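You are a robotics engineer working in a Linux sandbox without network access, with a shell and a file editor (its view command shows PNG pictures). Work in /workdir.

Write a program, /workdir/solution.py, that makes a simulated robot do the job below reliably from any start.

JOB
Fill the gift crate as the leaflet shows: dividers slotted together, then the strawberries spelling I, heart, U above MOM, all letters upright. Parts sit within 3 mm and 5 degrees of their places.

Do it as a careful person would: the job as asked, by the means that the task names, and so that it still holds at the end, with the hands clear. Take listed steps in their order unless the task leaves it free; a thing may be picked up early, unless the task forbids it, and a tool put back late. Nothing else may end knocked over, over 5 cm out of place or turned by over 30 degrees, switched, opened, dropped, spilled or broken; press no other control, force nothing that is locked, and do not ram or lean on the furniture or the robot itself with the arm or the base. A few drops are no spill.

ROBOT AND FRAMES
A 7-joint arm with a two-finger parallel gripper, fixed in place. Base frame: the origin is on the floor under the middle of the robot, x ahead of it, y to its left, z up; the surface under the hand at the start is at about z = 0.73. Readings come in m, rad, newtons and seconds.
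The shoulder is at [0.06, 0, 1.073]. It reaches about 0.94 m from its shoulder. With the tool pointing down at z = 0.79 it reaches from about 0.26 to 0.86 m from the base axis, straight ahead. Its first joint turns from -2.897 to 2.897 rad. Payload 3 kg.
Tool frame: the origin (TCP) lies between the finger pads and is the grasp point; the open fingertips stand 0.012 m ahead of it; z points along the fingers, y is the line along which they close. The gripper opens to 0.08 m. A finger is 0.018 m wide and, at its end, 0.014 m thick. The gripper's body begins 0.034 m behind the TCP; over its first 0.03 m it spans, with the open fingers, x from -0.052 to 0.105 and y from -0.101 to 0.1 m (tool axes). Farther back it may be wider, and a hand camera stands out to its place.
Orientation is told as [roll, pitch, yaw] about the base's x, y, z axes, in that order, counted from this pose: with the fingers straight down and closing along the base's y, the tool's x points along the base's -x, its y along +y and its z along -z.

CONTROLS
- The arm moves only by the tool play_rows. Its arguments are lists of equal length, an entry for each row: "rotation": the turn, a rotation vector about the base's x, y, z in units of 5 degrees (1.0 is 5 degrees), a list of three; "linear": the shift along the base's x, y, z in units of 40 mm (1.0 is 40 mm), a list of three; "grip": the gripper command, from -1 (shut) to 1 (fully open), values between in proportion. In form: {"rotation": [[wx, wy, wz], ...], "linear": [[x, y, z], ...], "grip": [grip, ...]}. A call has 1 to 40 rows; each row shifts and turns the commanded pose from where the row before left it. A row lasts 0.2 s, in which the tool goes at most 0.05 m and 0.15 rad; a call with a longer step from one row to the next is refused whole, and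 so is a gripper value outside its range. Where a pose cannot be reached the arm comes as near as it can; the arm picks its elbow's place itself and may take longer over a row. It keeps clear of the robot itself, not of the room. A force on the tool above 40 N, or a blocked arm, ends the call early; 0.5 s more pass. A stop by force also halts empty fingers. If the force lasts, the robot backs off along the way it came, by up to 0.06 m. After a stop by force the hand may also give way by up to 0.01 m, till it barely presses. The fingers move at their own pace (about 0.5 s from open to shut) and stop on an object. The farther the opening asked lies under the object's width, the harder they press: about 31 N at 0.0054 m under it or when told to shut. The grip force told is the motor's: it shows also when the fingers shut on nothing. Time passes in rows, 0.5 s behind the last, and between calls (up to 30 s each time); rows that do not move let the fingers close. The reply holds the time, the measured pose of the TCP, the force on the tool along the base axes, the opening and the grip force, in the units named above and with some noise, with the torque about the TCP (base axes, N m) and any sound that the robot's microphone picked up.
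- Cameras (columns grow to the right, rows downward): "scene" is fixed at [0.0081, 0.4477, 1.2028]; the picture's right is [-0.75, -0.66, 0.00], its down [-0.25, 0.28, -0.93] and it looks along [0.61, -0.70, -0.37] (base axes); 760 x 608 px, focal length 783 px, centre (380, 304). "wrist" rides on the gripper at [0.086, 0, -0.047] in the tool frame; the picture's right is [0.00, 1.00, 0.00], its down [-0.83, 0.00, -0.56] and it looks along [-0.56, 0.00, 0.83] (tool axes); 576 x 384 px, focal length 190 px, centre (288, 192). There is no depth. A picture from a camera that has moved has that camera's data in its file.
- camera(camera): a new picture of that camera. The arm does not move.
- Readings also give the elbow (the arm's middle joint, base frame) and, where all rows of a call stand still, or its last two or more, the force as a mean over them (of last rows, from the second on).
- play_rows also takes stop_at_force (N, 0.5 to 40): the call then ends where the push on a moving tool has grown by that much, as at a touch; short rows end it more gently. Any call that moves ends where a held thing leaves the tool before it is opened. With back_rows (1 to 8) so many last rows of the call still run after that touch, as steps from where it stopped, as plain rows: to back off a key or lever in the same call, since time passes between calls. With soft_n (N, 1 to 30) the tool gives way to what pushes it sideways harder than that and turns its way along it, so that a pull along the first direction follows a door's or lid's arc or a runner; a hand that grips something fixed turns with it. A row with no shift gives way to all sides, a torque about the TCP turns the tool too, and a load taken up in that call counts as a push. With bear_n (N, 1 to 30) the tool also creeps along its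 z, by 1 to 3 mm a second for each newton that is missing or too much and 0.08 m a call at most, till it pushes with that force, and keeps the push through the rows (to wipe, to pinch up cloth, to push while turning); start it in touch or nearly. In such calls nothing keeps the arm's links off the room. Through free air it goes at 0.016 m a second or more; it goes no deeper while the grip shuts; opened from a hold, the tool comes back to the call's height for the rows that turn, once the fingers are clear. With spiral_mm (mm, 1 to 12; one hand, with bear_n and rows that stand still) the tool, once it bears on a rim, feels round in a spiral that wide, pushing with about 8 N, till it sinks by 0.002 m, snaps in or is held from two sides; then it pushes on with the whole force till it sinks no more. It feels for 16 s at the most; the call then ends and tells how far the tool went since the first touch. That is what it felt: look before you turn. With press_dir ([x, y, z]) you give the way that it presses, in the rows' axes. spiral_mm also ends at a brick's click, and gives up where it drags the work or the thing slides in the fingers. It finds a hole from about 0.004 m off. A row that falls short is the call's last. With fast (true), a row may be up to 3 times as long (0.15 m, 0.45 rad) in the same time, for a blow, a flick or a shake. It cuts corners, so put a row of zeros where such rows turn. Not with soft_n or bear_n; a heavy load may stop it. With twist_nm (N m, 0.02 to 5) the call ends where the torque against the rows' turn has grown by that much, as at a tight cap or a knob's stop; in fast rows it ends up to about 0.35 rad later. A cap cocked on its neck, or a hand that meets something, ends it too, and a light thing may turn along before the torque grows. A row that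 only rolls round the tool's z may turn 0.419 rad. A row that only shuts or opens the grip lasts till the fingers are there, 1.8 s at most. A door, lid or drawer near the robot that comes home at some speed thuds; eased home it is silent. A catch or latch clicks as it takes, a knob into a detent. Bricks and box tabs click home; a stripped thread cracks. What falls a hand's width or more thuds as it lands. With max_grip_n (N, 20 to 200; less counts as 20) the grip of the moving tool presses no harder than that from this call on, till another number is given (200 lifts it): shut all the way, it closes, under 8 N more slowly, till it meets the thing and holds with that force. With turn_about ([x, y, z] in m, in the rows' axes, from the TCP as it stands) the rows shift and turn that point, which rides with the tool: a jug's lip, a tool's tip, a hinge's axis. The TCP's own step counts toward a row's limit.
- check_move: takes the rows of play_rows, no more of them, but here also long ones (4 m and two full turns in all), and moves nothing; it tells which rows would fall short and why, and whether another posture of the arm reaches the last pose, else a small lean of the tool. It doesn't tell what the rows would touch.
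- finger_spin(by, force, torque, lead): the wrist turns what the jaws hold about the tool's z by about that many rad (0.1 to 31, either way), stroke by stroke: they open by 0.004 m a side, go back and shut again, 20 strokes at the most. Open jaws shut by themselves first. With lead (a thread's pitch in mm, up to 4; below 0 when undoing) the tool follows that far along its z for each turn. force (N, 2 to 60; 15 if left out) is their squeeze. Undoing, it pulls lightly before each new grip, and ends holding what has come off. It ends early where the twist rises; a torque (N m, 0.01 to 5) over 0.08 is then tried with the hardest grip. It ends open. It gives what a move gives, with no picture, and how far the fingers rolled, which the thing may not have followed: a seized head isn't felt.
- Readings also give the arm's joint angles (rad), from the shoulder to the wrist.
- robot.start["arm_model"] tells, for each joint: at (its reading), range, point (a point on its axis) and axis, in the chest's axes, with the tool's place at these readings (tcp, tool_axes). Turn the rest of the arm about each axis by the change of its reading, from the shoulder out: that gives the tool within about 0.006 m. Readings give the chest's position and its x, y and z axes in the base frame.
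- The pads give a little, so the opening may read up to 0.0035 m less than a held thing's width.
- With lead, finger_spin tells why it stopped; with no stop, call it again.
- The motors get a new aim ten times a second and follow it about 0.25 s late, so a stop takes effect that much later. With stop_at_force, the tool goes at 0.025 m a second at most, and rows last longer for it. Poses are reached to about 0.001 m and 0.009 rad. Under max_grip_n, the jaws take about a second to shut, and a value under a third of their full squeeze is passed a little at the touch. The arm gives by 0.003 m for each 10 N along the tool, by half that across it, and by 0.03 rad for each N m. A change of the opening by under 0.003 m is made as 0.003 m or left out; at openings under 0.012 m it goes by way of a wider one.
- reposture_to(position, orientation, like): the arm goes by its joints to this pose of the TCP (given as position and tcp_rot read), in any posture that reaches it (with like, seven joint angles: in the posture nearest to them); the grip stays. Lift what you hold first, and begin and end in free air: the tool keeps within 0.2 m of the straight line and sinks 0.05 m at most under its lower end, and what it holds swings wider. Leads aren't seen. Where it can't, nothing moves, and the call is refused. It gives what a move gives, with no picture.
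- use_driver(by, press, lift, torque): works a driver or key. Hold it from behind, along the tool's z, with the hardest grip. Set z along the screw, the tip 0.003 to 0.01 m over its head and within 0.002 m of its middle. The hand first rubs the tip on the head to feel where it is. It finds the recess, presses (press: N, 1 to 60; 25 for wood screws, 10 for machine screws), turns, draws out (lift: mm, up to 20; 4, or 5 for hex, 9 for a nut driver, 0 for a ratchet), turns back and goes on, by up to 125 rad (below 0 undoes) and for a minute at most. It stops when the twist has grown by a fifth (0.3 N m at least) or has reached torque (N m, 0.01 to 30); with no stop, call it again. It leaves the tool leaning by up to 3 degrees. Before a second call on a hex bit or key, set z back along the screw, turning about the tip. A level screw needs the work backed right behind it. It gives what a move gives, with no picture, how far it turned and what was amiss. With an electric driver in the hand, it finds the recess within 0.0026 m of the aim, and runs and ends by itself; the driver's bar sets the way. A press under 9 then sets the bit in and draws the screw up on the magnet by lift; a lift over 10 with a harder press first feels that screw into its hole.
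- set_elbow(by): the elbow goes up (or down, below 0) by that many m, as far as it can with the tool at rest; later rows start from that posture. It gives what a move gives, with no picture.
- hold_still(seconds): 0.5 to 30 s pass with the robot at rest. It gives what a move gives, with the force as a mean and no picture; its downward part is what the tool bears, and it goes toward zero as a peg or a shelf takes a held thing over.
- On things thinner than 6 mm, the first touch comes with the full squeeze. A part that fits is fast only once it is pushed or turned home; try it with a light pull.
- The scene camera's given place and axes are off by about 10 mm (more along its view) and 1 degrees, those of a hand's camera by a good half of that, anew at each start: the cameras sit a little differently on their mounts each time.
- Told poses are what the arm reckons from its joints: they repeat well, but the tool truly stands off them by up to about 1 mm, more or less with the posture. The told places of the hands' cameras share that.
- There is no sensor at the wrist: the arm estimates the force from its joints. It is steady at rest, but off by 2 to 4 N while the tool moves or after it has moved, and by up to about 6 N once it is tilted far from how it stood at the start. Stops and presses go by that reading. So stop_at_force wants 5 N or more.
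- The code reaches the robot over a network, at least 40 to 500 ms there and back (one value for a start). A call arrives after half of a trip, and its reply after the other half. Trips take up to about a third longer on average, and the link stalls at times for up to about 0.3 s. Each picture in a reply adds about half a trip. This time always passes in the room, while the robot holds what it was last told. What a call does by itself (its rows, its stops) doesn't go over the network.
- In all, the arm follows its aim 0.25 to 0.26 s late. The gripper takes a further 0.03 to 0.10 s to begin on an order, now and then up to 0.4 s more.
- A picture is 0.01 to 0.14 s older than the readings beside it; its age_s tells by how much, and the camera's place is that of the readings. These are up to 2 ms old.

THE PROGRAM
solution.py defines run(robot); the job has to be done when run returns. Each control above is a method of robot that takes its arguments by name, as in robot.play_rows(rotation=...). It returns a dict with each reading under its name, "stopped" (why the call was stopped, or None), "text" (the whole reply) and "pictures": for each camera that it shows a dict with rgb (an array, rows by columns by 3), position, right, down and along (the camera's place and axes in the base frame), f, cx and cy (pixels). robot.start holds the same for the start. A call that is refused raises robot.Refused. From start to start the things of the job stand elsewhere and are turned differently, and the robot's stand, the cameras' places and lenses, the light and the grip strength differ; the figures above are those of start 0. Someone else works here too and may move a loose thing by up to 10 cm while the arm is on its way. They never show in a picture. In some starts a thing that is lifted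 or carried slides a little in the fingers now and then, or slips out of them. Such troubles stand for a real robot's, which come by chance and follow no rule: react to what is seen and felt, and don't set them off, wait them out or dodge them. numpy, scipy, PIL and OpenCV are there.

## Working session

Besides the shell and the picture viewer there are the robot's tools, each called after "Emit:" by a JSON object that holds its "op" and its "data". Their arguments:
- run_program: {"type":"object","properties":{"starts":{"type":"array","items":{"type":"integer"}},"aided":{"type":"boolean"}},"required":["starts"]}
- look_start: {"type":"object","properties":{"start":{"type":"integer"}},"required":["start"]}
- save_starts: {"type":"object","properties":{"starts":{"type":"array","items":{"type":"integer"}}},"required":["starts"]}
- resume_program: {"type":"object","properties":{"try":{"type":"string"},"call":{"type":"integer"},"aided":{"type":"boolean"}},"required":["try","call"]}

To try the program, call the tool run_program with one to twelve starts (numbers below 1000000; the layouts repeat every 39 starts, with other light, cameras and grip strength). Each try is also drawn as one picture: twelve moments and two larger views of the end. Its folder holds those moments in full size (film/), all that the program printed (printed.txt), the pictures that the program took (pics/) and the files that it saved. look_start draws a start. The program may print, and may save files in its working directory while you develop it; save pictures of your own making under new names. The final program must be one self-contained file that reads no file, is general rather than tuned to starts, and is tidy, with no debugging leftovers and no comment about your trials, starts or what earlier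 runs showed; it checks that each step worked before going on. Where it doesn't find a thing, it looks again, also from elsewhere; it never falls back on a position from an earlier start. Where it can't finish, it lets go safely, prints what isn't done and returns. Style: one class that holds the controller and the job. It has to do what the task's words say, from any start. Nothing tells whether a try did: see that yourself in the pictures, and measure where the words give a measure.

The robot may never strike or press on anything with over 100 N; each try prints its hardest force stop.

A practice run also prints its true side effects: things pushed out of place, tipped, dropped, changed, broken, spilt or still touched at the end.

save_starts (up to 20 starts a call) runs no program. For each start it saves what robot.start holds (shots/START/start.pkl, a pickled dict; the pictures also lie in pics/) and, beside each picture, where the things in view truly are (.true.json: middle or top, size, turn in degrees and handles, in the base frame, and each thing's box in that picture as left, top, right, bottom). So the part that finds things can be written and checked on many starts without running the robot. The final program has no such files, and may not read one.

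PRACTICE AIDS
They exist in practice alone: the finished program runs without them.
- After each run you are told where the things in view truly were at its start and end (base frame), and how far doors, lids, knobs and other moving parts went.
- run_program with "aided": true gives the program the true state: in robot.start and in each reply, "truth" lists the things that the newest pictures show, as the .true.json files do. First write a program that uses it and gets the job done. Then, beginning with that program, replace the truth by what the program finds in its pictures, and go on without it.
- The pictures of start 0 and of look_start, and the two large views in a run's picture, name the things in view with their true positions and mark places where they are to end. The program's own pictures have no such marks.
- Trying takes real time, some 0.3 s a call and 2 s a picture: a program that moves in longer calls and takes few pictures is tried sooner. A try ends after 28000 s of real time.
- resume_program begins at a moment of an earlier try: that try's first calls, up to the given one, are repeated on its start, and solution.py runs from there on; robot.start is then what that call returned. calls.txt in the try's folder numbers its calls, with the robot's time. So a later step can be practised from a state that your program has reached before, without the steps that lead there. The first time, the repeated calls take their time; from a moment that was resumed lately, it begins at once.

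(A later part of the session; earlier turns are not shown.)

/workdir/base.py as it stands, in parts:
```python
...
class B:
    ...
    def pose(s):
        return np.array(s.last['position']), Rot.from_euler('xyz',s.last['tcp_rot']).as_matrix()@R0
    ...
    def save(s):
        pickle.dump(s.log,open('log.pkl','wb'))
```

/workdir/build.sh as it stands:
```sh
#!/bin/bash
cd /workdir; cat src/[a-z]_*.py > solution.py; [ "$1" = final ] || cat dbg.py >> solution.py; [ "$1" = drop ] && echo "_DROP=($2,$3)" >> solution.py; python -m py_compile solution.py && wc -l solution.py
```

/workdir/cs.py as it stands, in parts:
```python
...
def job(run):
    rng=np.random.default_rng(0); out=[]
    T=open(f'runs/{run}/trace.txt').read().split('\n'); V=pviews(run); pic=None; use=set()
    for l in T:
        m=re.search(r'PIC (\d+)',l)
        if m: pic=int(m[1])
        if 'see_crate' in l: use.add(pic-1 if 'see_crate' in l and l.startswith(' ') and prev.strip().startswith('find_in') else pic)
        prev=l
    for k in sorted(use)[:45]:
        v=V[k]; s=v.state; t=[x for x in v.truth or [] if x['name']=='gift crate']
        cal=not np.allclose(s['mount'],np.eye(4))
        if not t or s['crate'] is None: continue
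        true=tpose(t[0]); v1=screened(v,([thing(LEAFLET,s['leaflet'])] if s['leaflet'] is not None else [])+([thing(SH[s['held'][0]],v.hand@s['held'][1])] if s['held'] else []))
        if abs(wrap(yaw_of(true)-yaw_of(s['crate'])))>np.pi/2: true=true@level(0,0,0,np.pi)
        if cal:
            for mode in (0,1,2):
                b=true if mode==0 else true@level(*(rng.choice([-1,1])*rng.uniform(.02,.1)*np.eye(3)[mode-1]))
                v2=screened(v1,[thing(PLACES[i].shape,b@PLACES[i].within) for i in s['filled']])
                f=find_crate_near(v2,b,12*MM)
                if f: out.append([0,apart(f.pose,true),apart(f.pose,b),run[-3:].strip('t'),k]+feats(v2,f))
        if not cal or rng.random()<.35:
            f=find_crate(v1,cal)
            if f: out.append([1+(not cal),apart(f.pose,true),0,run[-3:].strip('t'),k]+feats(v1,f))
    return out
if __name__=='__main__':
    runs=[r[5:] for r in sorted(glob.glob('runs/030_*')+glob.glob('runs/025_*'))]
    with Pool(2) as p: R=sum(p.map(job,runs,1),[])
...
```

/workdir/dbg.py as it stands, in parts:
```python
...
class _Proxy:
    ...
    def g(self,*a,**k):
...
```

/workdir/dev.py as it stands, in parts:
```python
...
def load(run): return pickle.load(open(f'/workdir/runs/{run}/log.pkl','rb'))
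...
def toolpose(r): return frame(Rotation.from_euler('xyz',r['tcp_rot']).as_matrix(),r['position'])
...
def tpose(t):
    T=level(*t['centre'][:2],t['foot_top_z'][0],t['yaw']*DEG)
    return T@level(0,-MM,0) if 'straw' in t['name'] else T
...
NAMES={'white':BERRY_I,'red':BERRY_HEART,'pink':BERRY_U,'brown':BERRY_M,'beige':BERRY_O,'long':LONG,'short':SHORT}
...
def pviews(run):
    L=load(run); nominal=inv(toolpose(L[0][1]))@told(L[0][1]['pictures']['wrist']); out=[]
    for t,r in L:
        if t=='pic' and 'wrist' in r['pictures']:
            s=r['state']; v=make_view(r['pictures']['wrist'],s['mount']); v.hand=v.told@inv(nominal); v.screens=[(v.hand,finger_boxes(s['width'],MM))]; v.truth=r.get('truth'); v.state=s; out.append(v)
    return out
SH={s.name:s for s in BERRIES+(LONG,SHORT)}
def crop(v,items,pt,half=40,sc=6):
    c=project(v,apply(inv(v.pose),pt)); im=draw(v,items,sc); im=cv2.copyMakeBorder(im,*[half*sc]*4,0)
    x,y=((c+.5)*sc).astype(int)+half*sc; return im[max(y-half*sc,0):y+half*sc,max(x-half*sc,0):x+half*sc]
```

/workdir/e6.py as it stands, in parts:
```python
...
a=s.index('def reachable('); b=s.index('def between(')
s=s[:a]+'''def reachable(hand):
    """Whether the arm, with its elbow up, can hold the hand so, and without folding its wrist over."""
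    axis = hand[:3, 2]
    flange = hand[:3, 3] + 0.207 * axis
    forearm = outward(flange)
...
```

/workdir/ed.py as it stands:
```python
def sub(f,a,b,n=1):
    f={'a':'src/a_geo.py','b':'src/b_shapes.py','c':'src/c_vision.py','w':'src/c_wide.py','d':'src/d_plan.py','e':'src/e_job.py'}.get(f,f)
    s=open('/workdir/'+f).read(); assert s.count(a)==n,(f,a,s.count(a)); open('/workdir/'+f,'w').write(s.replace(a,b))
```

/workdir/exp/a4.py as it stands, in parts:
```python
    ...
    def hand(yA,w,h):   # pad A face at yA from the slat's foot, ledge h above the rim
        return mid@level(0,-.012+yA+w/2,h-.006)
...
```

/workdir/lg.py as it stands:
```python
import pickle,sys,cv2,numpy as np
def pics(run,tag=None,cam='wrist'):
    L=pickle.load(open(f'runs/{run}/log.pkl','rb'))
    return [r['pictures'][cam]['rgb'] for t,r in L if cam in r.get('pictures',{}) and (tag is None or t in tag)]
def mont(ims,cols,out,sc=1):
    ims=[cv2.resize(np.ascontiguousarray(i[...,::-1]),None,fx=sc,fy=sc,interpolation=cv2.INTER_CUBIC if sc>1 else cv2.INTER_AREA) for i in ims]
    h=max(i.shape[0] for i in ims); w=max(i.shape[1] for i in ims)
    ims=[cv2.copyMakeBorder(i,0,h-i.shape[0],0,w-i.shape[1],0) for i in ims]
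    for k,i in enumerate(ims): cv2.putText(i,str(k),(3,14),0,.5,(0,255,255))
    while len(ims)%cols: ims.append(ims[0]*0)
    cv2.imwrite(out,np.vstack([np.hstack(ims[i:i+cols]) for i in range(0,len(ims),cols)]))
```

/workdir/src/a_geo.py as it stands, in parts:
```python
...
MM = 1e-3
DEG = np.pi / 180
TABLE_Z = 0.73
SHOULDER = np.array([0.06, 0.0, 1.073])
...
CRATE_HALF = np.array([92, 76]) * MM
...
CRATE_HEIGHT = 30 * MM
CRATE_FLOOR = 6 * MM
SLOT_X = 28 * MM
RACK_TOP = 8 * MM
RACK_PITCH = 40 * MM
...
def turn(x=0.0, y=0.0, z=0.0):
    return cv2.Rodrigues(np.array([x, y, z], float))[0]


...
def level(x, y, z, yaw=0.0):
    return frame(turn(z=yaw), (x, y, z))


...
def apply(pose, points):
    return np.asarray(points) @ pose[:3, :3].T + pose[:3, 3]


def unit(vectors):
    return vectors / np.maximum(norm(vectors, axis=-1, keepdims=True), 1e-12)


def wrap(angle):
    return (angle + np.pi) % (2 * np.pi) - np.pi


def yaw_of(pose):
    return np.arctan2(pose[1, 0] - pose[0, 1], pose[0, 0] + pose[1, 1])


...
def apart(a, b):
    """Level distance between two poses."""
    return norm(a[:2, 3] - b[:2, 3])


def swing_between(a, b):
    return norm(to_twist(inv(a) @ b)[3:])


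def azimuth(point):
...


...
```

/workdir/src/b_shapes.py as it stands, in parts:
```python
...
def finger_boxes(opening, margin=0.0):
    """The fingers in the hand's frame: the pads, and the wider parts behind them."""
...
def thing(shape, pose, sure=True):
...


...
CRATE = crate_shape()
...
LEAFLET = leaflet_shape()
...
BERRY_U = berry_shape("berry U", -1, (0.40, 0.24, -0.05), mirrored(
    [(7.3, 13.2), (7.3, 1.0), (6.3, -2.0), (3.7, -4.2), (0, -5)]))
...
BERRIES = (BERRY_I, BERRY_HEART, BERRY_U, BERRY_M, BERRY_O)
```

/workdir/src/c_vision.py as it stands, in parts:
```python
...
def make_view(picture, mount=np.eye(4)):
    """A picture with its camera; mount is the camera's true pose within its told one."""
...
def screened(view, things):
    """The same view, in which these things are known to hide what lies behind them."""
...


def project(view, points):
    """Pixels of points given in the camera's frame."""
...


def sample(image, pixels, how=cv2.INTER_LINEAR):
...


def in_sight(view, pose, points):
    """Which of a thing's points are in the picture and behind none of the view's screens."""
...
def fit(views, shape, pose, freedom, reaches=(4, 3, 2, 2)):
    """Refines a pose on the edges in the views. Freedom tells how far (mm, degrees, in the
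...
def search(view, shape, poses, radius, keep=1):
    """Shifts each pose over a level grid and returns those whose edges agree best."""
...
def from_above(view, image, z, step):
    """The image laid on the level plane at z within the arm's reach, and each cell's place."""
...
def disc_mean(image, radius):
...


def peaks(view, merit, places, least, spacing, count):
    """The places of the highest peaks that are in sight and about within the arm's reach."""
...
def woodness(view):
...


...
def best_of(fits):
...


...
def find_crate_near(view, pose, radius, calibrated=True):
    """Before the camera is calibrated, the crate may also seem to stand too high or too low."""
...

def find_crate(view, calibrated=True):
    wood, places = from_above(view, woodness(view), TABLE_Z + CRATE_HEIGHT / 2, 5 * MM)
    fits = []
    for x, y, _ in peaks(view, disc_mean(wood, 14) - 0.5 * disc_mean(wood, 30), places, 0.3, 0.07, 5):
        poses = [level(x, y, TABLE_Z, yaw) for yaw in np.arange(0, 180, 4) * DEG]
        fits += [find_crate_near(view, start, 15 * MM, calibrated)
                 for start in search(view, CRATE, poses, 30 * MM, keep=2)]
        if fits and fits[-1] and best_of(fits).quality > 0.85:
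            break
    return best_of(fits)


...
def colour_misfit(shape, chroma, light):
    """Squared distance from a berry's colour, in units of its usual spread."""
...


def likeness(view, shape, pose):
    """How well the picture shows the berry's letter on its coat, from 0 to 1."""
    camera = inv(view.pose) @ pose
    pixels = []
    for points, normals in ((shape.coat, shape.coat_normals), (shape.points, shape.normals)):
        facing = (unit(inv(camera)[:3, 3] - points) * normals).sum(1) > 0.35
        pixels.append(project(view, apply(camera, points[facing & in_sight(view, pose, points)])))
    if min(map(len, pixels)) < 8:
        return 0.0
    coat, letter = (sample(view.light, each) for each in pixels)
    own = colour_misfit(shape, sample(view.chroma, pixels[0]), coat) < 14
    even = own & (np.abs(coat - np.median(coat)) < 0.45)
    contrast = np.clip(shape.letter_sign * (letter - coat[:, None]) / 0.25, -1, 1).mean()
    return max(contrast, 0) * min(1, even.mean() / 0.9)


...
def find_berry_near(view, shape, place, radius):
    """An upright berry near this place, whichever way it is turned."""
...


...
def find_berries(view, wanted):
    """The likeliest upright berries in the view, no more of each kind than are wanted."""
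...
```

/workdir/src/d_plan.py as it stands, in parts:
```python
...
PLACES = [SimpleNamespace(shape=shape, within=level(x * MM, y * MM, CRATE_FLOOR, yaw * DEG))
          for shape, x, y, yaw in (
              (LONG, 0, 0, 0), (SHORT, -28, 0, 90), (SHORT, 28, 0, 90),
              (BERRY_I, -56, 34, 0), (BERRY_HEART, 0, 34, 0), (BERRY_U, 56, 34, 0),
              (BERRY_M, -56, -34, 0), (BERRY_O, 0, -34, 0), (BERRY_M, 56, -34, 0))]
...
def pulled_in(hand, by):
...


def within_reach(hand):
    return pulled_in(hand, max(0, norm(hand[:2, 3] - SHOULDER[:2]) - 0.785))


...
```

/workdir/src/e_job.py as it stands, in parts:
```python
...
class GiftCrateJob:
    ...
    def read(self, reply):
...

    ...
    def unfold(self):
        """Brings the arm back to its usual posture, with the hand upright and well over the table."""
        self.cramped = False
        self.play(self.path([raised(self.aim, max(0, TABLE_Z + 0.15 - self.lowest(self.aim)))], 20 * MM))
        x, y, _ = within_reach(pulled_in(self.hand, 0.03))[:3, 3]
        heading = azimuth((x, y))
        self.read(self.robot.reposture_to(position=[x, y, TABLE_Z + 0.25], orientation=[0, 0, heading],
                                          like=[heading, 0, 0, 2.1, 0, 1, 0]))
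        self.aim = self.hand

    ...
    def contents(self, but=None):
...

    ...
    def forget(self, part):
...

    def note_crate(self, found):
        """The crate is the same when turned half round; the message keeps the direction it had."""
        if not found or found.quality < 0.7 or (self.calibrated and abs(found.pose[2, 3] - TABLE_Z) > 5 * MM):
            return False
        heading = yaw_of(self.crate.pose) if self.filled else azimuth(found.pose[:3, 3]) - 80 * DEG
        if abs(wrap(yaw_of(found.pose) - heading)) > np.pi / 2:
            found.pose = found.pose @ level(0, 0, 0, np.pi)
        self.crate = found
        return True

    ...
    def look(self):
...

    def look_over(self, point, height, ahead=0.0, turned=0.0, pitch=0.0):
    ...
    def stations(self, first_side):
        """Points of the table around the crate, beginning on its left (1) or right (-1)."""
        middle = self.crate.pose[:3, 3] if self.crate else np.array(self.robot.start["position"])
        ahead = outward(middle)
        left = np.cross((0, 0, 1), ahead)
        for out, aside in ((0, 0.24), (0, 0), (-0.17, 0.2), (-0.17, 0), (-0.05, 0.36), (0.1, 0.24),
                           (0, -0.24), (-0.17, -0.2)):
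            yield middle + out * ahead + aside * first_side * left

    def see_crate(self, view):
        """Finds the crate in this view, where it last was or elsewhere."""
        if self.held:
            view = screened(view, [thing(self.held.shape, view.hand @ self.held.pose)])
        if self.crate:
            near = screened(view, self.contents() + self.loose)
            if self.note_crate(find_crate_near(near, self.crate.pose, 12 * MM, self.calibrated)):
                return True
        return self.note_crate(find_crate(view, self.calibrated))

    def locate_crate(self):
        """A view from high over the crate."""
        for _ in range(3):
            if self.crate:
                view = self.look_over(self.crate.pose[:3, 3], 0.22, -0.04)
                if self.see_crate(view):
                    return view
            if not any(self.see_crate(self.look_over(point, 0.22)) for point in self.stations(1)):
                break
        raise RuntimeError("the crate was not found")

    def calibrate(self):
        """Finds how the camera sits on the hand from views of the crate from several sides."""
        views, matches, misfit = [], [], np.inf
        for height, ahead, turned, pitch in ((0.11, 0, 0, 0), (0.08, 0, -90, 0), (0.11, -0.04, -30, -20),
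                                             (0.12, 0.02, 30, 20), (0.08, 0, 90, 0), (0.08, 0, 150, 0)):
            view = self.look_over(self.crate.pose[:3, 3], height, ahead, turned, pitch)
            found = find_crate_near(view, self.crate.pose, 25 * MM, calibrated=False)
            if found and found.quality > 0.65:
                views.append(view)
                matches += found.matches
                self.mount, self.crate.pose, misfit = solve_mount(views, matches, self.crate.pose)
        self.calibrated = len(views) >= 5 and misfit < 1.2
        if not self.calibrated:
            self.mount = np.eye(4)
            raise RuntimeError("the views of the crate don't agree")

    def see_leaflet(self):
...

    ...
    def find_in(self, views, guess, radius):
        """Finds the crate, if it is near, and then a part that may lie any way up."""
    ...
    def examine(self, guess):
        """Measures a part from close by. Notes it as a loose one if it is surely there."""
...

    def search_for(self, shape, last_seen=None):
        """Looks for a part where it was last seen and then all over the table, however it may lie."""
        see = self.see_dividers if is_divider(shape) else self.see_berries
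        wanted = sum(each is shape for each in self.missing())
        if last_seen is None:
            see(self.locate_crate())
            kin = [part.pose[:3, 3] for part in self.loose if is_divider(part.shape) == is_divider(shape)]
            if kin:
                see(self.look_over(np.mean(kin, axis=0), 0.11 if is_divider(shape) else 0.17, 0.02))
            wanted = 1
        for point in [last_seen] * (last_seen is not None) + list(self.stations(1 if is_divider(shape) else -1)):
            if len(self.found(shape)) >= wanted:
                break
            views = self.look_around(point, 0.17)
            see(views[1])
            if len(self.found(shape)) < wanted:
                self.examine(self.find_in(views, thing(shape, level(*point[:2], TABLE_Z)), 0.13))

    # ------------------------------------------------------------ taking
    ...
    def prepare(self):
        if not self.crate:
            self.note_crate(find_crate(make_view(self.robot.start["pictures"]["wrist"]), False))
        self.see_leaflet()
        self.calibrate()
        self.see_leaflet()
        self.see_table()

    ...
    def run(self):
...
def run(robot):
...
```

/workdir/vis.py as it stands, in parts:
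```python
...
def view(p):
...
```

```bash
cd /workdir && sed -n '318,326p;412,432p' runs/030_start129/trace.txt | sed 's/  */ /g' | cut -c1-260;  grep "see_berries" runs/030_start129/trace.txt | head -3 | cut -c1-400;  sed -n '290,312p' runs/030_start127/trace.txt | sed 's/  */ /g; s/(berry[^=]*) = / /' | cut -c1-160; python - <<'P'
import pickle,numpy as np
for s,cs in ((129,(183,185,186,187,188)),(127,(135,136,137))):
    L=[r for t,r in pickle.load(open(f'/workdir/runs/030_start{s}/log.pkl','rb')) if t!='find']
    for c in cs:
        r=L[c]; k=[x for x in r if 'joint' in x]; print(c,k and r[k[0]],[l[:260] for l in r['text'].split('\n') if 'reach' in l])
P
```

```text
 fill(5)
 search_for(berry U)
 locate_crate()
 #137 t319 play_rows rows 13 -> [521.9, -164.6, 950.0] y-19.7 w80.0 gf0 F[1.0, 0.0, -1.0] 
 #138 PIC 42
 see_crate(view) = True crate<560.1 -177.0 729.6 y-99.2 t0.1> q0.93
 = view
 see_berries(view) = None (berry M<690.3 -432.7 733.3 y-113.9 t0.8> q0.63, berry M<611.8 -427.0 733.3 y-86.6 t0.9> q0.63, berry O<694.4 -524.0 733.9 y-145.3 t0.4> q0.82, berry U<712.4 -366.1 733.1 y6.3 t1.4> q0.43)
 #139 t327 play_rows rows 12 -> [694.3, -449.1, 899.3] y-35.2 w80.0 gf0 F[1.0, -0.0, 1.0] 
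 #183 t455 play_rows rows 8 -> [304.3, -90.8, 862.9] y69.4 w80.0 gf0 F[-0.0, 1.0, 0.0] REACH 
 !! look_around: RuntimeError('a move was stopped: out of reach')
 !! examine: RuntimeError('a move was stopped: out of reach')
 !! search_for: RuntimeError('a move was stopped: out of reach')
 back_off()
 unfold()
 #184 t456 play_rows rows 2 -> [304.6, -90.2, 892.0] y69.4 w80.0 gf0 F[0.0, 0.0, -1.0] 
 #185 t460 reposture_to rows 0 -> [276.5, -79.9, 979.5] y-20.2 w80.0 gf0 F[2.0, 1.0, -0.0] 
 search_for(berry U)
 locate_crate()
 #186 t462 play_rows rows 10 -> [522.2, -162.4, 950.6] y-19.6 w80.0 gf0 F[1.0, -1.0, 0.0] 
 #187 PIC 65
 see_crate(view) = True crate<559.7 -177.3 729.0 y-99.2 t0.0> q0.95
 = view
 see_berries(view) = None (berry M<689.7 -432.9 733.1 y-111.1 t0.8> q0.64, berry M<610.7 -427.7 732.8 y-90.6 t0.9> q0.63, berry O<703.4 -529.5 733.1 y76.8 t1.9> q0.66, berry U<734.1 -368.4 730.4 y-174.6 t0.3> q0.45)
 #188 t469 play_rows rows 12 -> [659.7, -384.2, 912.4] y-31.4 w80.0 gf0 F[-0.0, 0.0, 0.0] REACH 
 !! search_for: RuntimeError('a move was stopped: out of reach')
 back_off()
 unfold()
 #189 t470 play_rows rows 1 -> [659.7, -384.0, 912.6] y-31.4 w80.0 gf0 F[0.0, 1.0, -0.0] 
 #190 t478 reposture_to rows 0 -> [634.7, -367.6, 980.0] y-32.7 w80.0 gf0 F[0.0, 0.0, -0.0] 
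      see_berries(view) = None (berry heart<618.0 -360.1 732.0 y-112.2 t1.0> q0.92, berry M<690.4 -432.4 733.5 y-112.9 t0.7> q0.68, berry M<611.6 -428.4 732.8 y-90.3 t0.7> q0.62, berry I<607.4 -500.9 731.2 y-81.2 t0.9> q0.44)
      see_berries(view) = None (berry M<689.4 -432.9 734.6 y-106.0 t0.4> q0.93, berry heart<614.4 -356.6 732.9 y-114.0 t0.5> q0.91, berry I<605.1 -498.5 730.5 y-81.8 t1.1> q0.89, berry M<609.5 -427.3 736.4 y-88.5 t0.9> q0.85, berry O<694.4 -524.0 733.9 y-145.3 t0.4> q0.82, berry U<712.4 -366.1 733.1 y6.3 t1.4> q0.43)
      see_berries(view) = None (berry M<690.3 -432.7 733.3 y-113.9 t0.8> q0.63, berry M<611.8 -427.0 733.3 y-86.6 t0.9> q0.63, berry O<694.4 -524.0 733.9 y-145.3 t0.4> q0.82, berry U<712.4 -366.1 733.1 y6.3 t1.4> q0.43)
 #129 t282 play_rows rows 2 -> [741.3, 243.5, 786.4] y89.7 w63.9 gf0 F[0.0, 1.0, 1.0] 
 feel(<741.5 253.8 758.5 y90.0 t20.0>)
 #130 t284 play_rows rows 8 -> [741.2, 254.3, 758.4] y90.2 w63.9 gf0 F[-0.0, 1.0, 2.0] 
 = -0.0003
 #131 t286 play_rows rows 2 -> [741.3, 254.1, 758.5] y90.2 w49.9 gf19 F[-1.0, 1.0, 2.0] 
 = pinch c38 o64 <741.5 253.8 758.5 y90.0 t20.0>
 #132 t288 play_rows rows 4 -> [741.2, 253.9, 770.4] y90.2 w49.9 gf19 F[-0.0, -2.0, 1.0] 
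 park(3)
 #133 t295 play_rows rows 30 -> [660.9, 181.0, 781.5] y-39.0 w49.9 gf19 F[1.0, -0.0, -0.0] 
 feel(<660.0 180.0 767.3 y-38.6 t65.0>)
 #134 t296 play_rows rows 4 -> [660.6, 180.2, 767.2] y-39.0 w49.9 gf19 F[1.0, -1.0, 0.0] 
 = 0.0003
 let_go()
 #135 t298 play_rows rows 2 -> [660.6, 180.4, 767.3] y-39.0 w61.9 gf0 F[1.0, -2.0, 1.0] 
 #136 t299 play_rows rows 5 -> [675.5, 165.9, 777.8] y-38.4 w61.9 gf0 F[1.0, -0.0, 2.0] REACH 
 !! let_go: RuntimeError('a move was stopped: out of reach')
 !! park: RuntimeError('a move was stopped: out of reach')
 back_off()
 #137 t300 play_rows rows 3 -> [675.7, 165.7, 777.8] y-38.5 w61.9 gf0 F[1.0, -1.0, 1.0] REACH 
 unfold()
 #138 t302 play_rows rows 7 -> [675.4, 165.7, 913.4] y-38.4 w61.9 gf0 F[1.0, 1.0, 1.0] 
 #139 t305 reposture_to rows 0 -> [646.7, 158.1, 980.4] y15.2 w61.9 gf0 F[0.0, -2.0, 0.0] 
 examine(berry I<660.8 174.5 751.5 y-66.5 t40.9>)
183 [-1.33, -1.278, 1.504, 3.033, 1.475, 1.283, -2.429] ['out of reach, approached as far as the arm can: row 5 (row 5: joint 4 at its end (1 is at the shoulder); short by 0.034 m and 0.0 rad)']
185 [-1.255, -1.571, 0.988, 3.03, 0.991, 1.637, -0.81] []
186 [-1.977, -1.126, 1.484, 2.309, 1.185, 1.333, -0.778] []
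187 [] []
188 [-2.857, -1.466, 1.574, 1.415, 1.466, 1.581, -0.583] ['out of reach, approached as far as the arm can: row 8 (row 8: joint 1 at its end (1 is at the shoulder); short by 0.004 m and 0.0 rad)']
135 [-0.003, 1.349, 0.136, 0.817, 0.579, 1.871, 0.67] []
136 [-0.016, 1.557, 0.185, 0.415, 0.55, 2.044, 0.77] ['out of reach, approached as far as the arm can: row 3 (row 3: the arm is stretched; short by 0.013 m and 0.0 rad)']
137 [-0.021, 1.538, 0.188, 0.452, 0.543, 2.03, 0.761] ['out of reach, approached as far as the arm can: row 1 (row 1: the arm is stretched; short by 0.009 m and 0.0 rad)']
```

```bash
cd /workdir && cat > /tmp/v1.py <<'P'
exec(open('/workdir/dev.py').read())
import re
V=pviews('030_start129'); ims=[]
for k in (42,43,44,45,46,65,66,67):
    v=V[k]; t=[x for x in v.truth if x['name'].startswith('pink')]
    if not t: continue
    P=tpose(t[0]); f=fit([v],BERRY_U,P,(8,8,3,2,2,15),(3,2,2,2)); g=find_berry_near(v,BERRY_U,(*P[:2,3],.732),14*MM)
    px=project(v,apply(inv(v.pose)@P,BERRY_U.coat))
    print(k,'edges %.2f like %.2f'%(f.quality,likeness(v,BERRY_U,f.pose)),'near',g and (round(g.quality,2),round(yaw_of(g.pose)/DEG)),np.median(sample(v.chroma,px),0).round(2),np.median(sample(v.light,px)).round(2))
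    ims.append(crop(v,[(BERRY_U,f.pose)],P[:3,3]+[0,0,.02],25,6)[:300,:300])
cv2.imwrite('v/a.png',np.vstack([np.hstack(ims[:4]),np.hstack((ims+ims)[4:8])])[...,::-1])
A=[]
for f in sorted(glob.glob('runs/0[23]*/trace.txt')):
    L=[l.strip() for l in open(f)]
    for i,l in enumerate(L):
        m=re.match(r'examine\((\w+).* q(-?[\d.]+)',l)
        if m and ', 0.1300)' in ' '.join(L[i-4:i]):
            r=[x for x in L[i+1:i+16] if x.startswith('= berry') or x.startswith('= long') or x.startswith('= short')]
            if r: A.append((m[1],float(m[2]),float(re.search(r' q(-?[\d.]+)',r[0])[1])))
for kind in ('berry','div'):
    B=[a for a in A if (a[0]=='berry')==(kind=='berry')]
    print(kind,'ok',sorted(a[1] for a in B if a[2]>.5)[:12],'junk',sorted(a[1] for a in B if a[2]<=.5))
P
python /tmp/v1.py
```

```text
42 edges 0.87 like 0.09 near (np.float64(0.07), 9) [0.39 0.15] 0.01
43 edges 0.96 like 0.51 near (np.float64(0.5), 6) [0.4  0.19] -0.02
44 edges 0.00 like 0.00 near None [0. 0.] 0.0
45 edges 0.91 like 0.20 near (np.float64(0.22), 50) [0.39 0.21] 0.25
46 edges 0.73 like 0.00 near (np.float64(0.0), 11) [0.38 0.16] 0.06
65 edges 0.88 like 0.06 near (np.float64(0.06), 9) [0.37 0.17] 0.02
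66 edges 0.86 like 0.10 near (np.float64(0.06), 7) [0.38 0.15] 0.0
67 edges 0.93 like 0.64 near (np.float64(0.6), 6) [0.4 0.2] 0.05Traceback (most recent call last):
  File "/tmp/v1.py", line 11, in <module>
    cv2.imwrite('v/a.png',np.vstack([np.hstack(ims[:4]),np.hstack((ims+ims)[4:8])])[...,::-1])
                          ~~~~~~~~~^^^^^^^^^^^^^^^^^^^^^^^^^^^^^^^^^^^^^^^^^^^^^^^^
    return _nx.concatenate(arrs, 0, dtype=dtype, casting=casting)
           ~~~~~~~~~~~~~~~^^^^^^^^^^^^^^^^^^^^^^^^^^^^^^^^^^^^^^^
ValueError: all the input array dimensions except for the concatenation axis must match exactly, but along dimension 1, the array at index 0 has size 993 and the array at index 1 has size 1200
```

```bash
cd /workdir && sed -i 's/for k in (42,43,44,45,46,65,66,67)/for k in (42,43,45,67)/; s/^cv2.imwrite.*/cv2.imwrite("v\/a.png",np.hstack(ims)[...,::-1])/' /tmp/v1.py && python /tmp/v1.py | tail -2
```

```text
berry ok [0.19, 0.28, 0.61, 0.61, 0.63, 0.64, 0.65, 0.66, 0.66, 0.67, 0.7, 0.71] junk [0.13, 0.17, 0.27, 0.6]
div ok [0.8, 0.85, 0.87, 0.9, 0.9, 0.9, 0.9, 0.91, 0.91, 0.92, 0.93, 0.93] junk [0.09, 0.18, 0.22, 0.26, 0.28, 0.32, 0.38, 0.47]
```

View /workdir/v/a.png

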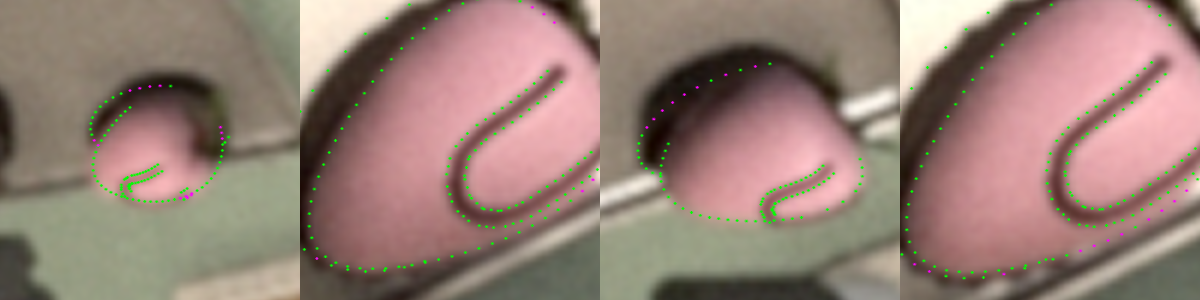

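```bash
cd /workdir && cat > lk.py <<'P'
exec(open('/workdir/dev.py').read())
import re,sys
from multiprocessing import Pool
cv2.setNumThreads(1)
def variants(view, shape, pose):
    camera = inv(view.pose) @ pose; out=[likeness(view,shape,pose)]
    sel=[]
    for points, normals in ((shape.coat, shape.coat_normals), (shape.points, shape.normals)):
        facing = (unit(inv(camera)[:3, 3] - points) * normals).sum(1) > 0.35
        sel.append(points[facing & in_sight(view, pose, points)])
    if min(map(len, sel)) < 8: return out+[0]*4
    px=[project(view,apply(camera,p)) for p in sel]
    coat, letter = (sample(view.light, each) for each in px)
    own = colour_misfit(shape, sample(view.chroma, px[0]), coat) < 14
    near=cKDTree(sel[0]).query(sel[1],8)[1]
    local=np.clip(shape.letter_sign*(letter[:,None]-coat[near])/.25,-1,1).mean()
    A=np.c_[sel[0],np.ones(len(coat))]; co=np.linalg.lstsq(A,coat,rcond=None)[0]; res=coat-A@co
    lin=np.clip(shape.letter_sign*((letter-np.c_[sel[1],np.ones(len(letter))]@co)[:,None]-res)/.25,-1,1).mean()
    e0=min(1,(own&(np.abs(coat-np.median(coat))<.45)).mean()/.9); e1=min(1,(own&(np.abs(res)<.3)).mean()/.9)
    return out+[max(local,0)*e0,max(local,0)*e1,max(lin,0)*e1,max(lin,0)*e0]
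REC=[]
def fit_berry(view, shape, pose):
    found = fit([view], shape, pose, (8, 8, 3, 2, 2, 15), (3, 2, 2, 2))
    v=np.array(variants(view,shape,found.pose))*found.quality
    T=[tpose(t) for t in view.truth if NAMES.get(t['name'].split()[0]) is shape and t['tilt']<8]
    d=[(apart(P,found.pose),abs(wrap(yaw_of(P)-yaw_of(found.pose)))/DEG,i) for i,P in enumerate(T)]; d=min(d) if d else (1,0,0)
    REC.append([CUR[0],CUR[1],[b is shape for b in BERRIES].index(True),d[2],d[0]*1e3,d[1],norm(view.pose[:3,3]-found.pose[:3,3]),*v])
    found.quality=v[2]; return found
CUR=[0,0]
def job(run):
    REC.clear(); T=open(f'runs/{run}/trace.txt').read().split('\n'); V=pviews(run); use=[];use2=[]
    for l in T:
        m=re.search(r'PIC (\d+)',l)
        if m: pic=int(m[1])
        if 'see_berries' in l: use.append(pic)
        m=re.search(r'see_part\(view, (berry \w+)<([-\d.]+) ([-\d.]+) ([-\d.]+)',l)
        if m and float(m[4])<737: use2.append((pic,SH[m[1]],np.array([float(x) for x in m.groups()[1:]])*MM))
    CUR[0]=int(run.split('start')[1])
    for k in use[:3]:
        v=V[k]; s=v.state; CUR[1]=k
        if s['leaflet'] is not None: v=screened(v,[thing(LEAFLET,s['leaflet'])])
        find_berries(screened(v,[thing(CRATE,s['crate'])]),[p.shape for p in PLACES])
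    for k,sh,p in use2[:8]:
        CUR[1]=k; find_berry_near(V[k],sh,p,14*MM)
    return list(REC)
if __name__=='__main__':
    runs=[r[5:] for r in sorted(glob.glob('runs/030_*')+glob.glob('runs/02[3-8]_*'))]
    with Pool(2) as p: R=sum(p.map(job,runs,1),[])
    np.save('lk.npy',np.array(R,float)); print(len(runs),len(R))
P
cat > lk2.py <<'P'
import numpy as np,collections
np.set_printoptions(suppress=True,linewidth=200,precision=2)
R=np.load('/workdir/lk.npy'); good=(R[:,4]<9)&(R[:,5]<15)
G=collections.defaultdict(list)
for i,r in enumerate(R):
    if r[4]<15: G[tuple(r[:4])].append(i)
for j in range(7,R.shape[1]):
    near=[];far=[];wrong=0
    for k,idx in G.items():
        idx=np.array(idx); b=idx[R[idx,j].argmax()]
        if not good[b] and R[b,j]>.6: wrong+=1
        (near if R[b,6]<.16 else far).append(R[idx,j][good[idx]].max() if good[idx].any() else 0)
    junk=R[R[:,4]>=15,j]
    print(j,'near',len(near),np.percentile(near,[1,3,10,50]),(np.array(near)<.6).sum(),'far',len(far),np.percentile(far,[10,25,50]),(np.array(far)<.6).sum(),'wrong yaw sure',wrong,'junk',np.sort(junk)[-5:],'bad fits',np.sort(R[~good&(R[:,4]<15)&(R[:,5]>30),j])[-4:])
P
time OMP_NUM_THREADS=1 OPENBLAS_NUM_THREADS=1 python lk.py && python lk2.py
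```

```text
36 4860
7 near 214 [0.69 0.75 0.82 0.87] 1 far 423 [0.45 0.71 0.87] 74 wrong yaw sure 3 junk [0.59 0.61 0.64 0.64 0.72] bad fits [0.72 0.73 0.74 0.74]
8 near 215 [0.76 0.79 0.83 0.88] 0 far 422 [0.76 0.85 0.91] 16 wrong yaw sure 4 junk [0.63 0.66 0.67 0.7  0.74] bad fits [0.84 0.85 0.86 0.87]
9 near 215 [0.76 0.79 0.83 0.88] 0 far 422 [0.79 0.86 0.92] 10 wrong yaw sure 3 junk [0.65 0.66 0.67 0.7  0.74] bad fits [0.85 0.85 0.86 0.9 ]
10 near 215 [0.76 0.79 0.83 0.88] 0 far 422 [0.82 0.87 0.92] 6 wrong yaw sure 3 junk [0.65 0.65 0.66 0.72 0.74] bad fits [0.86 0.87 0.87 0.9 ]
11 near 215 [0.76 0.79 0.83 0.88] 0 far 422 [0.79 0.86 0.92] 9 wrong yaw sure 4 junk [0.62 0.65 0.66 0.72 0.74] bad fits [0.86 0.87 0.87 0.87]
real	2m35.766s
user	4m52.842s
sys	0m3.543s
```

```bash
cd /workdir && cat >> lk2.py <<'P'
j=10; marg=[]
for k,idx in G.items():
    idx=np.array(idx); b=idx[R[idx,j].argmax()]
    if not good[b] and R[b,j]>.6: print(R[b])
    bad=idx[R[idx,5]>30]
    if good[b] and R[b,6]<.16 and len(bad): marg.append((R[b,j]-R[bad,j].max(),R[bad,j].max()))
print(np.percentile(marg,[0,1,5,50,100],axis=0))
print(R[(R[:,4]>=15)&(R[:,j]>.6)])
P
python lk2.py | tail -n +6
cat > /tmp/p4.py <<'P'
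from ed import sub
sub('c','''    """How well the picture shows the berry's letter on its coat, from 0 to 1."""
    camera = inv(view.pose) @ pose
    pixels = []
    for points, normals in ((shape.coat, shape.coat_normals), (shape.points, shape.normals)):
        facing = (unit(inv(camera)[:3, 3] - points) * normals).sum(1) > 0.35
        pixels.append(project(view, apply(camera, points[facing & in_sight(view, pose, points)])))
    if min(map(len, pixels)) < 8:
        return 0.0
    coat, letter = (sample(view.light, each) for each in pixels)
    own = colour_misfit(shape, sample(view.chroma, pixels[0]), coat) < 14
    even = own & (np.abs(coat - np.median(coat)) < 0.45)
    contrast = np.clip(shape.letter_sign * (letter - coat[:, None]) / 0.25, -1, 1).mean()
    return max(contrast, 0) * min(1, even.mean() / 0.9)
''','''    """How well the picture shows the berry's letter on its coat, from 0 to 1, whichever side the light is on."""
    camera = inv(view.pose) @ pose
    seen = [points[((unit(inv(camera)[:3, 3] - points) * normals).sum(1) > 0.35) & in_sight(view, pose, points)]
            for points, normals in ((shape.coat, shape.coat_normals), (shape.points, shape.normals))]
    if min(map(len, seen)) < 8:
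        return 0.0
    pixels = [project(view, apply(camera, points)) for points in seen]
    lights = [sample(view.light, each) for each in pixels]
    terms = [np.c_[points, np.ones(len(points))] for points in seen]
    shading = np.linalg.lstsq(terms[0], lights[0], rcond=None)[0]
    coat, letter = (light - term @ shading for light, term in zip(lights, terms))
    even = (colour_misfit(shape, sample(view.chroma, pixels[0]), lights[0]) < 14) & (np.abs(coat) < 0.3)
    contrast = np.clip(shape.letter_sign * (letter - coat[:, None]) / 0.25, -1, 1).mean()
    return max(contrast, 0) * min(1, even.mean() / 0.9)
''')
# crate plausibility
sub('c','''def find_crate(view, calibrated=True):
    wood, places = from_above(view, woodness(view), TABLE_Z + CRATE_HEIGHT / 2, 5 * MM)
    fits = []
    for x, y, _ in peaks(view, disc_mean(wood, 14) - 0.5 * disc_mean(wood, 30), places, 0.3, 0.07, 5):
        poses = [level(x, y, TABLE_Z, yaw) for yaw in np.arange(0, 180, 4) * DEG]
        fits += [find_crate_near(view, start, 15 * MM, calibrated)
                 for start in search(view, CRATE, poses, 30 * MM, keep=2)]
        if fits and fits[-1] and best_of(fits).quality > 0.85:
            break
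    return best_of(fits)
''','''def is_real_crate(view, found):
    """Unlike its pictures on the leaflet, the crate stands within reach, and its rim is wood. Most of it has
    to be in sight."""
    if not found or len(found.good) < 150 or norm(found.pose[:2, 3] - SHOULDER[:2]) > CRATE_REACH:
        return False
    top = found.points[found.points[:, 2] > CRATE_HEIGHT - MM]
    rim = top[(np.abs(top[:, :2]) > CRATE_HALF - MM).any(1)] * [0.94, 0.94, 1]
    return len(rim) > 20 and sample(woodness(view), project(view, apply(inv(view.pose) @ found.pose, rim))).mean() > 0.6


def find_crate(view, calibrated=True):
    wood, places = from_above(view, woodness(view), TABLE_Z + CRATE_HEIGHT / 2, 5 * MM)
    merit = disc_mean(wood, 14) - 0.5 * disc_mean(wood, 30)
    merit *= norm(places[..., :2] - SHOULDER[:2], axis=2) < CRATE_REACH
    best = None
    for x, y, _ in peaks(view, merit, places, 0.3, 0.07, 5):
        poses = [level(x, y, TABLE_Z, yaw) for yaw in np.arange(0, 180, 4) * DEG]
        fits = [find_crate_near(view, start, 15 * MM, calibrated)
                for start in search(view, CRATE, poses, 30 * MM, keep=2)]
        best = best_of([best] + [found for found in fits if is_real_crate(view, found)])
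        if best and best.quality > 0.85:
            break
    return best
''')
sub('a','SLOT_X = 28 * MM\n','CRATE_REACH = 0.8\nSLOT_X = 28 * MM\n')
sub('e','''        """The crate is the same when turned half round; the message keeps the direction it had."""
        if not found or found.quality < 0.7 or (self.calibrated and abs(found.pose[2, 3] - TABLE_Z) > 5 * MM):
            return False
''','''        """It takes less to confirm the crate where it was than to find it elsewhere. It is the same when turned
        half round; the message keeps the direction it had."""
        if not found or (self.calibrated and abs(found.pose[2, 3] - TABLE_Z) > 5 * MM):
            return False
        unmoved = (self.crate and apart(found.pose, self.crate.pose) < 1.5 * MM
                   and swing_between(found.pose, self.crate.pose) < 1 * DEG)
        if found.quality < (0.58 if unmoved else 0.72):
            return False
''')
sub('e','''        if self.crate:
            near = screened(view, self.contents() + self.loose)
            if self.note_crate(find_crate_near(near, self.crate.pose, 12 * MM, self.calibrated)):
                return True
        return self.note_crate(find_crate(view, self.calibrated))
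''','''        found = self.crate and find_crate_near(screened(view, self.contents() + self.loose), self.crate.pose,
                                               12 * MM, self.calibrated)
        if not found or found.quality < 0.8:
            found = best_of([found, find_crate(view, self.calibrated)])
        return self.note_crate(found)
''')
sub('e','''        """A view from high over the crate."""
        for _ in range(3):
            if self.crate:
                view = self.look_over(self.crate.pose[:3, 3], 0.22, -0.04)
                if self.see_crate(view):
                    return view
            if not any(self.see_crate(self.look_over(point, 0.22)) for point in self.stations(1)):
                break
''','''        """A view from high over the crate. Where that doesn't show it, the hand looks along the table."""
        for _ in range(3):
            if self.crate:
                above = self.crate.pose
                view = self.look_over(above[:3, 3], 0.22, -0.04)
                if self.see_crate(view):
                    if apart(above, self.crate.pose) < 0.12:
                        return view
                    continue
            heading = azimuth(self.crate.pose[:3, 3] if self.crate else self.robot.start["position"])
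            points = [SHOULDER + turn(z=heading + aside * DEG) @ [0.5, 0, 0] for aside in (0, 25, -25, 50, -50)]
            if not any(self.see_crate(self.look_over(point, 0.22)) for point in points):
                break
''')
sub('e','''        middle = self.crate.pose[:3, 3] if self.crate else np.array(self.robot.start["position"])
''','''        middle = self.crate.pose[:3, 3]
''')
sub('e','''        if not self.crate:
            self.note_crate(find_crate(make_view(self.robot.start["pictures"]["wrist"]), False))
        self.see_leaflet()
''','''        if not self.crate:
            self.see_crate(self.look())
        self.see_leaflet()
''')
sub('e','''            self.mount = np.eye(4)
            raise''','''            self.mount, self.crate = np.eye(4), None
            raise''')
sub('d','''    return pulled_in(hand, max(0, norm(hand[:2, 3] - SHOULDER[:2]) - 0.785))
''','''    distance = norm(hand[:2, 3] - SHOULDER[:2])
    return pulled_in(hand, distance - np.clip(distance, nearest, 0.785))
''')
sub('d','def within_reach(hand):','def within_reach(hand, nearest=0.31):')
sub('e','within_reach(pulled_in(self.hand, 0.03))','within_reach(pulled_in(self.hand, 0.03), nearest=0.42)')
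sub('e','''            wanted = 1
        for point in''','''            wanted = 1
            for part in [each for each in self.loose if each.shape is shape and not self.found(shape)]:
                self.forget(part)
                self.examine(part)
        for point in''')
sub('e','''                self.examine(self.find_in(views, thing(shape, level(*point[:2], TABLE_Z)), 0.13))
''','''                likeliest = self.find_in(views, thing(shape, level(*point[:2], TABLE_Z)), 0.13)
                if likeliest.quality > 0.15:
                    self.examine(likeliest)
''')
P
PYTHONPATH=. python /tmp/p4.py; ./build.sh final; python lint.py | grep -v shadows;  awk 'length>120{print FILENAME": "FNR": "length}' src/*.py
```

```text
[ 32.    33.     4.     0.     7.07 144.63   0.29   0.61   0.75   0.75   0.79   0.79]
[123.    32.     4.     0.     8.03 123.98   0.51   0.27   0.65   0.67   0.73   0.71]
[129.    42.     4.     0.    10.14 167.07   0.53   0.27   0.68   0.68   0.87   0.87]
[[0.05 0.04]
 [0.1  0.05]
 [0.17 0.13]
 [0.52 0.35]
 [0.88 0.75]]
[[ 10.    27.     3.     0.   229.53 115.14   0.36   0.57   0.7    0.7    0.72   0.72]
 [ 20.    44.     2.     0.    16.08 179.13   0.15   0.64   0.67   0.67   0.66   0.66]
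 [ 32.   124.     2.     0.    15.32 179.85   0.15   0.64   0.66   0.66   0.65   0.65]
 [125.    38.     2.     0.    15.16 179.24   0.16   0.72   0.74   0.74   0.74   0.74]
 [126.    55.     2.     0.    15.69 179.36   0.16   0.61   0.63   0.63   0.62   0.62]
 [127.    71.     2.     0.    15.6  179.98   0.14   0.59   0.62   0.65   0.65   0.61]]
1942 solution.py
unused method __init__
unused fn run
```

```bash
cd /workdir && cat > cs2.py <<'P'
exec(open('/workdir/dev.py').read())
import re
from multiprocessing import Pool
cv2.setNumThreads(1)
def job(a):
    out=[]
    if a.startswith('shots'):
        st=pickle.load(open(a+'/start.pkl','rb')); tr=[t for f in glob.glob(a+'/pics/*.true.json') for t in json.load(open(f))['things'] if t['name']=='gift crate']
        v=make_view(st['pictures']['wrist']); v.screens=[(toolpose(st),finger_boxes(.08,7*MM))]
        f=find_crate(v,False); return [(a,'start',f and round(f.quality,2),f and round(apart(f.pose,tpose(tr[0]))*1e3))]
    V=pviews(a); T=open(f'runs/{a}/trace.txt').read().split('\n'); use=[]
    for i,l in enumerate(T):
        m=re.search(r'PIC (\d+)',l)
        if m and 'locate_crate' in T[i-2]: use.append(int(m[1]))
    if a[-3:] in('118','122'): use=list(range(9))
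    for k in use[:1]+use[-3:]+use[1:6]*(a[-3:] in('118','122')):
        v=V[k]; t=[x for x in v.truth or [] if x['name']=='gift crate']; cal=not np.allclose(v.state['mount'],np.eye(4))
        f=find_crate(v,cal); out.append((a,k,f and round(f.quality,2),f and (round(apart(f.pose,tpose(t[0]))*1e3) if t else 999)))
    return out
if __name__=='__main__':
    with Pool(2) as p: R=sum(p.map(job,sorted(glob.glob('shots/*'))+[r[5:] for r in sorted(glob.glob('runs/030_*')+glob.glob('runs/025_*'))],1),[])
    print(len(R),'good',sum(r[2] is not None and r[2]>.72 and r[3]<35 for r in R))
    for r in R:
        if not(r[2] is not None and r[2]>.78 and r[3]<35): print(*r,end=' | ')
P
time OMP_NUM_THREADS=1 OPENBLAS_NUM_THREADS=1 python cs2.py
```

```text
138 good 117
030_start118 0 None None | 030_start118 6 None None | 030_start118 7 None None | 030_start118 8 None None | 030_start118 1 None None | 030_start118 2 None None | 030_start118 3 None None | 030_start118 4 None None | 030_start118 5 None None | 030_start122 0 None None | 030_start122 6 None None | 030_start122 7 None None | 030_start122 8 None None | 030_start122 1 None None | 030_start122 2 None None | 030_start122 3 None None | 030_start122 4 None None | 030_start122 5 None None | 030_start123 0 0.77 6 | 030_start123 32 0.76 0 | 030_start123 58 0.76 1 | 030_start123 74 0.76 1 | 030_start129 181 None None | 030_start129 190 None None | 030_start129 199 None None | 
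real	1m6.035s
user	1m58.287s
sys	0m6.324s
```

```bash
cd /workdir && sed -i 's/(0.58 if unmoved else 0.72)/(0.58 if unmoved else 0.7)/' src/e_job.py && ./build.sh
```

```text
2038 solution.py
```

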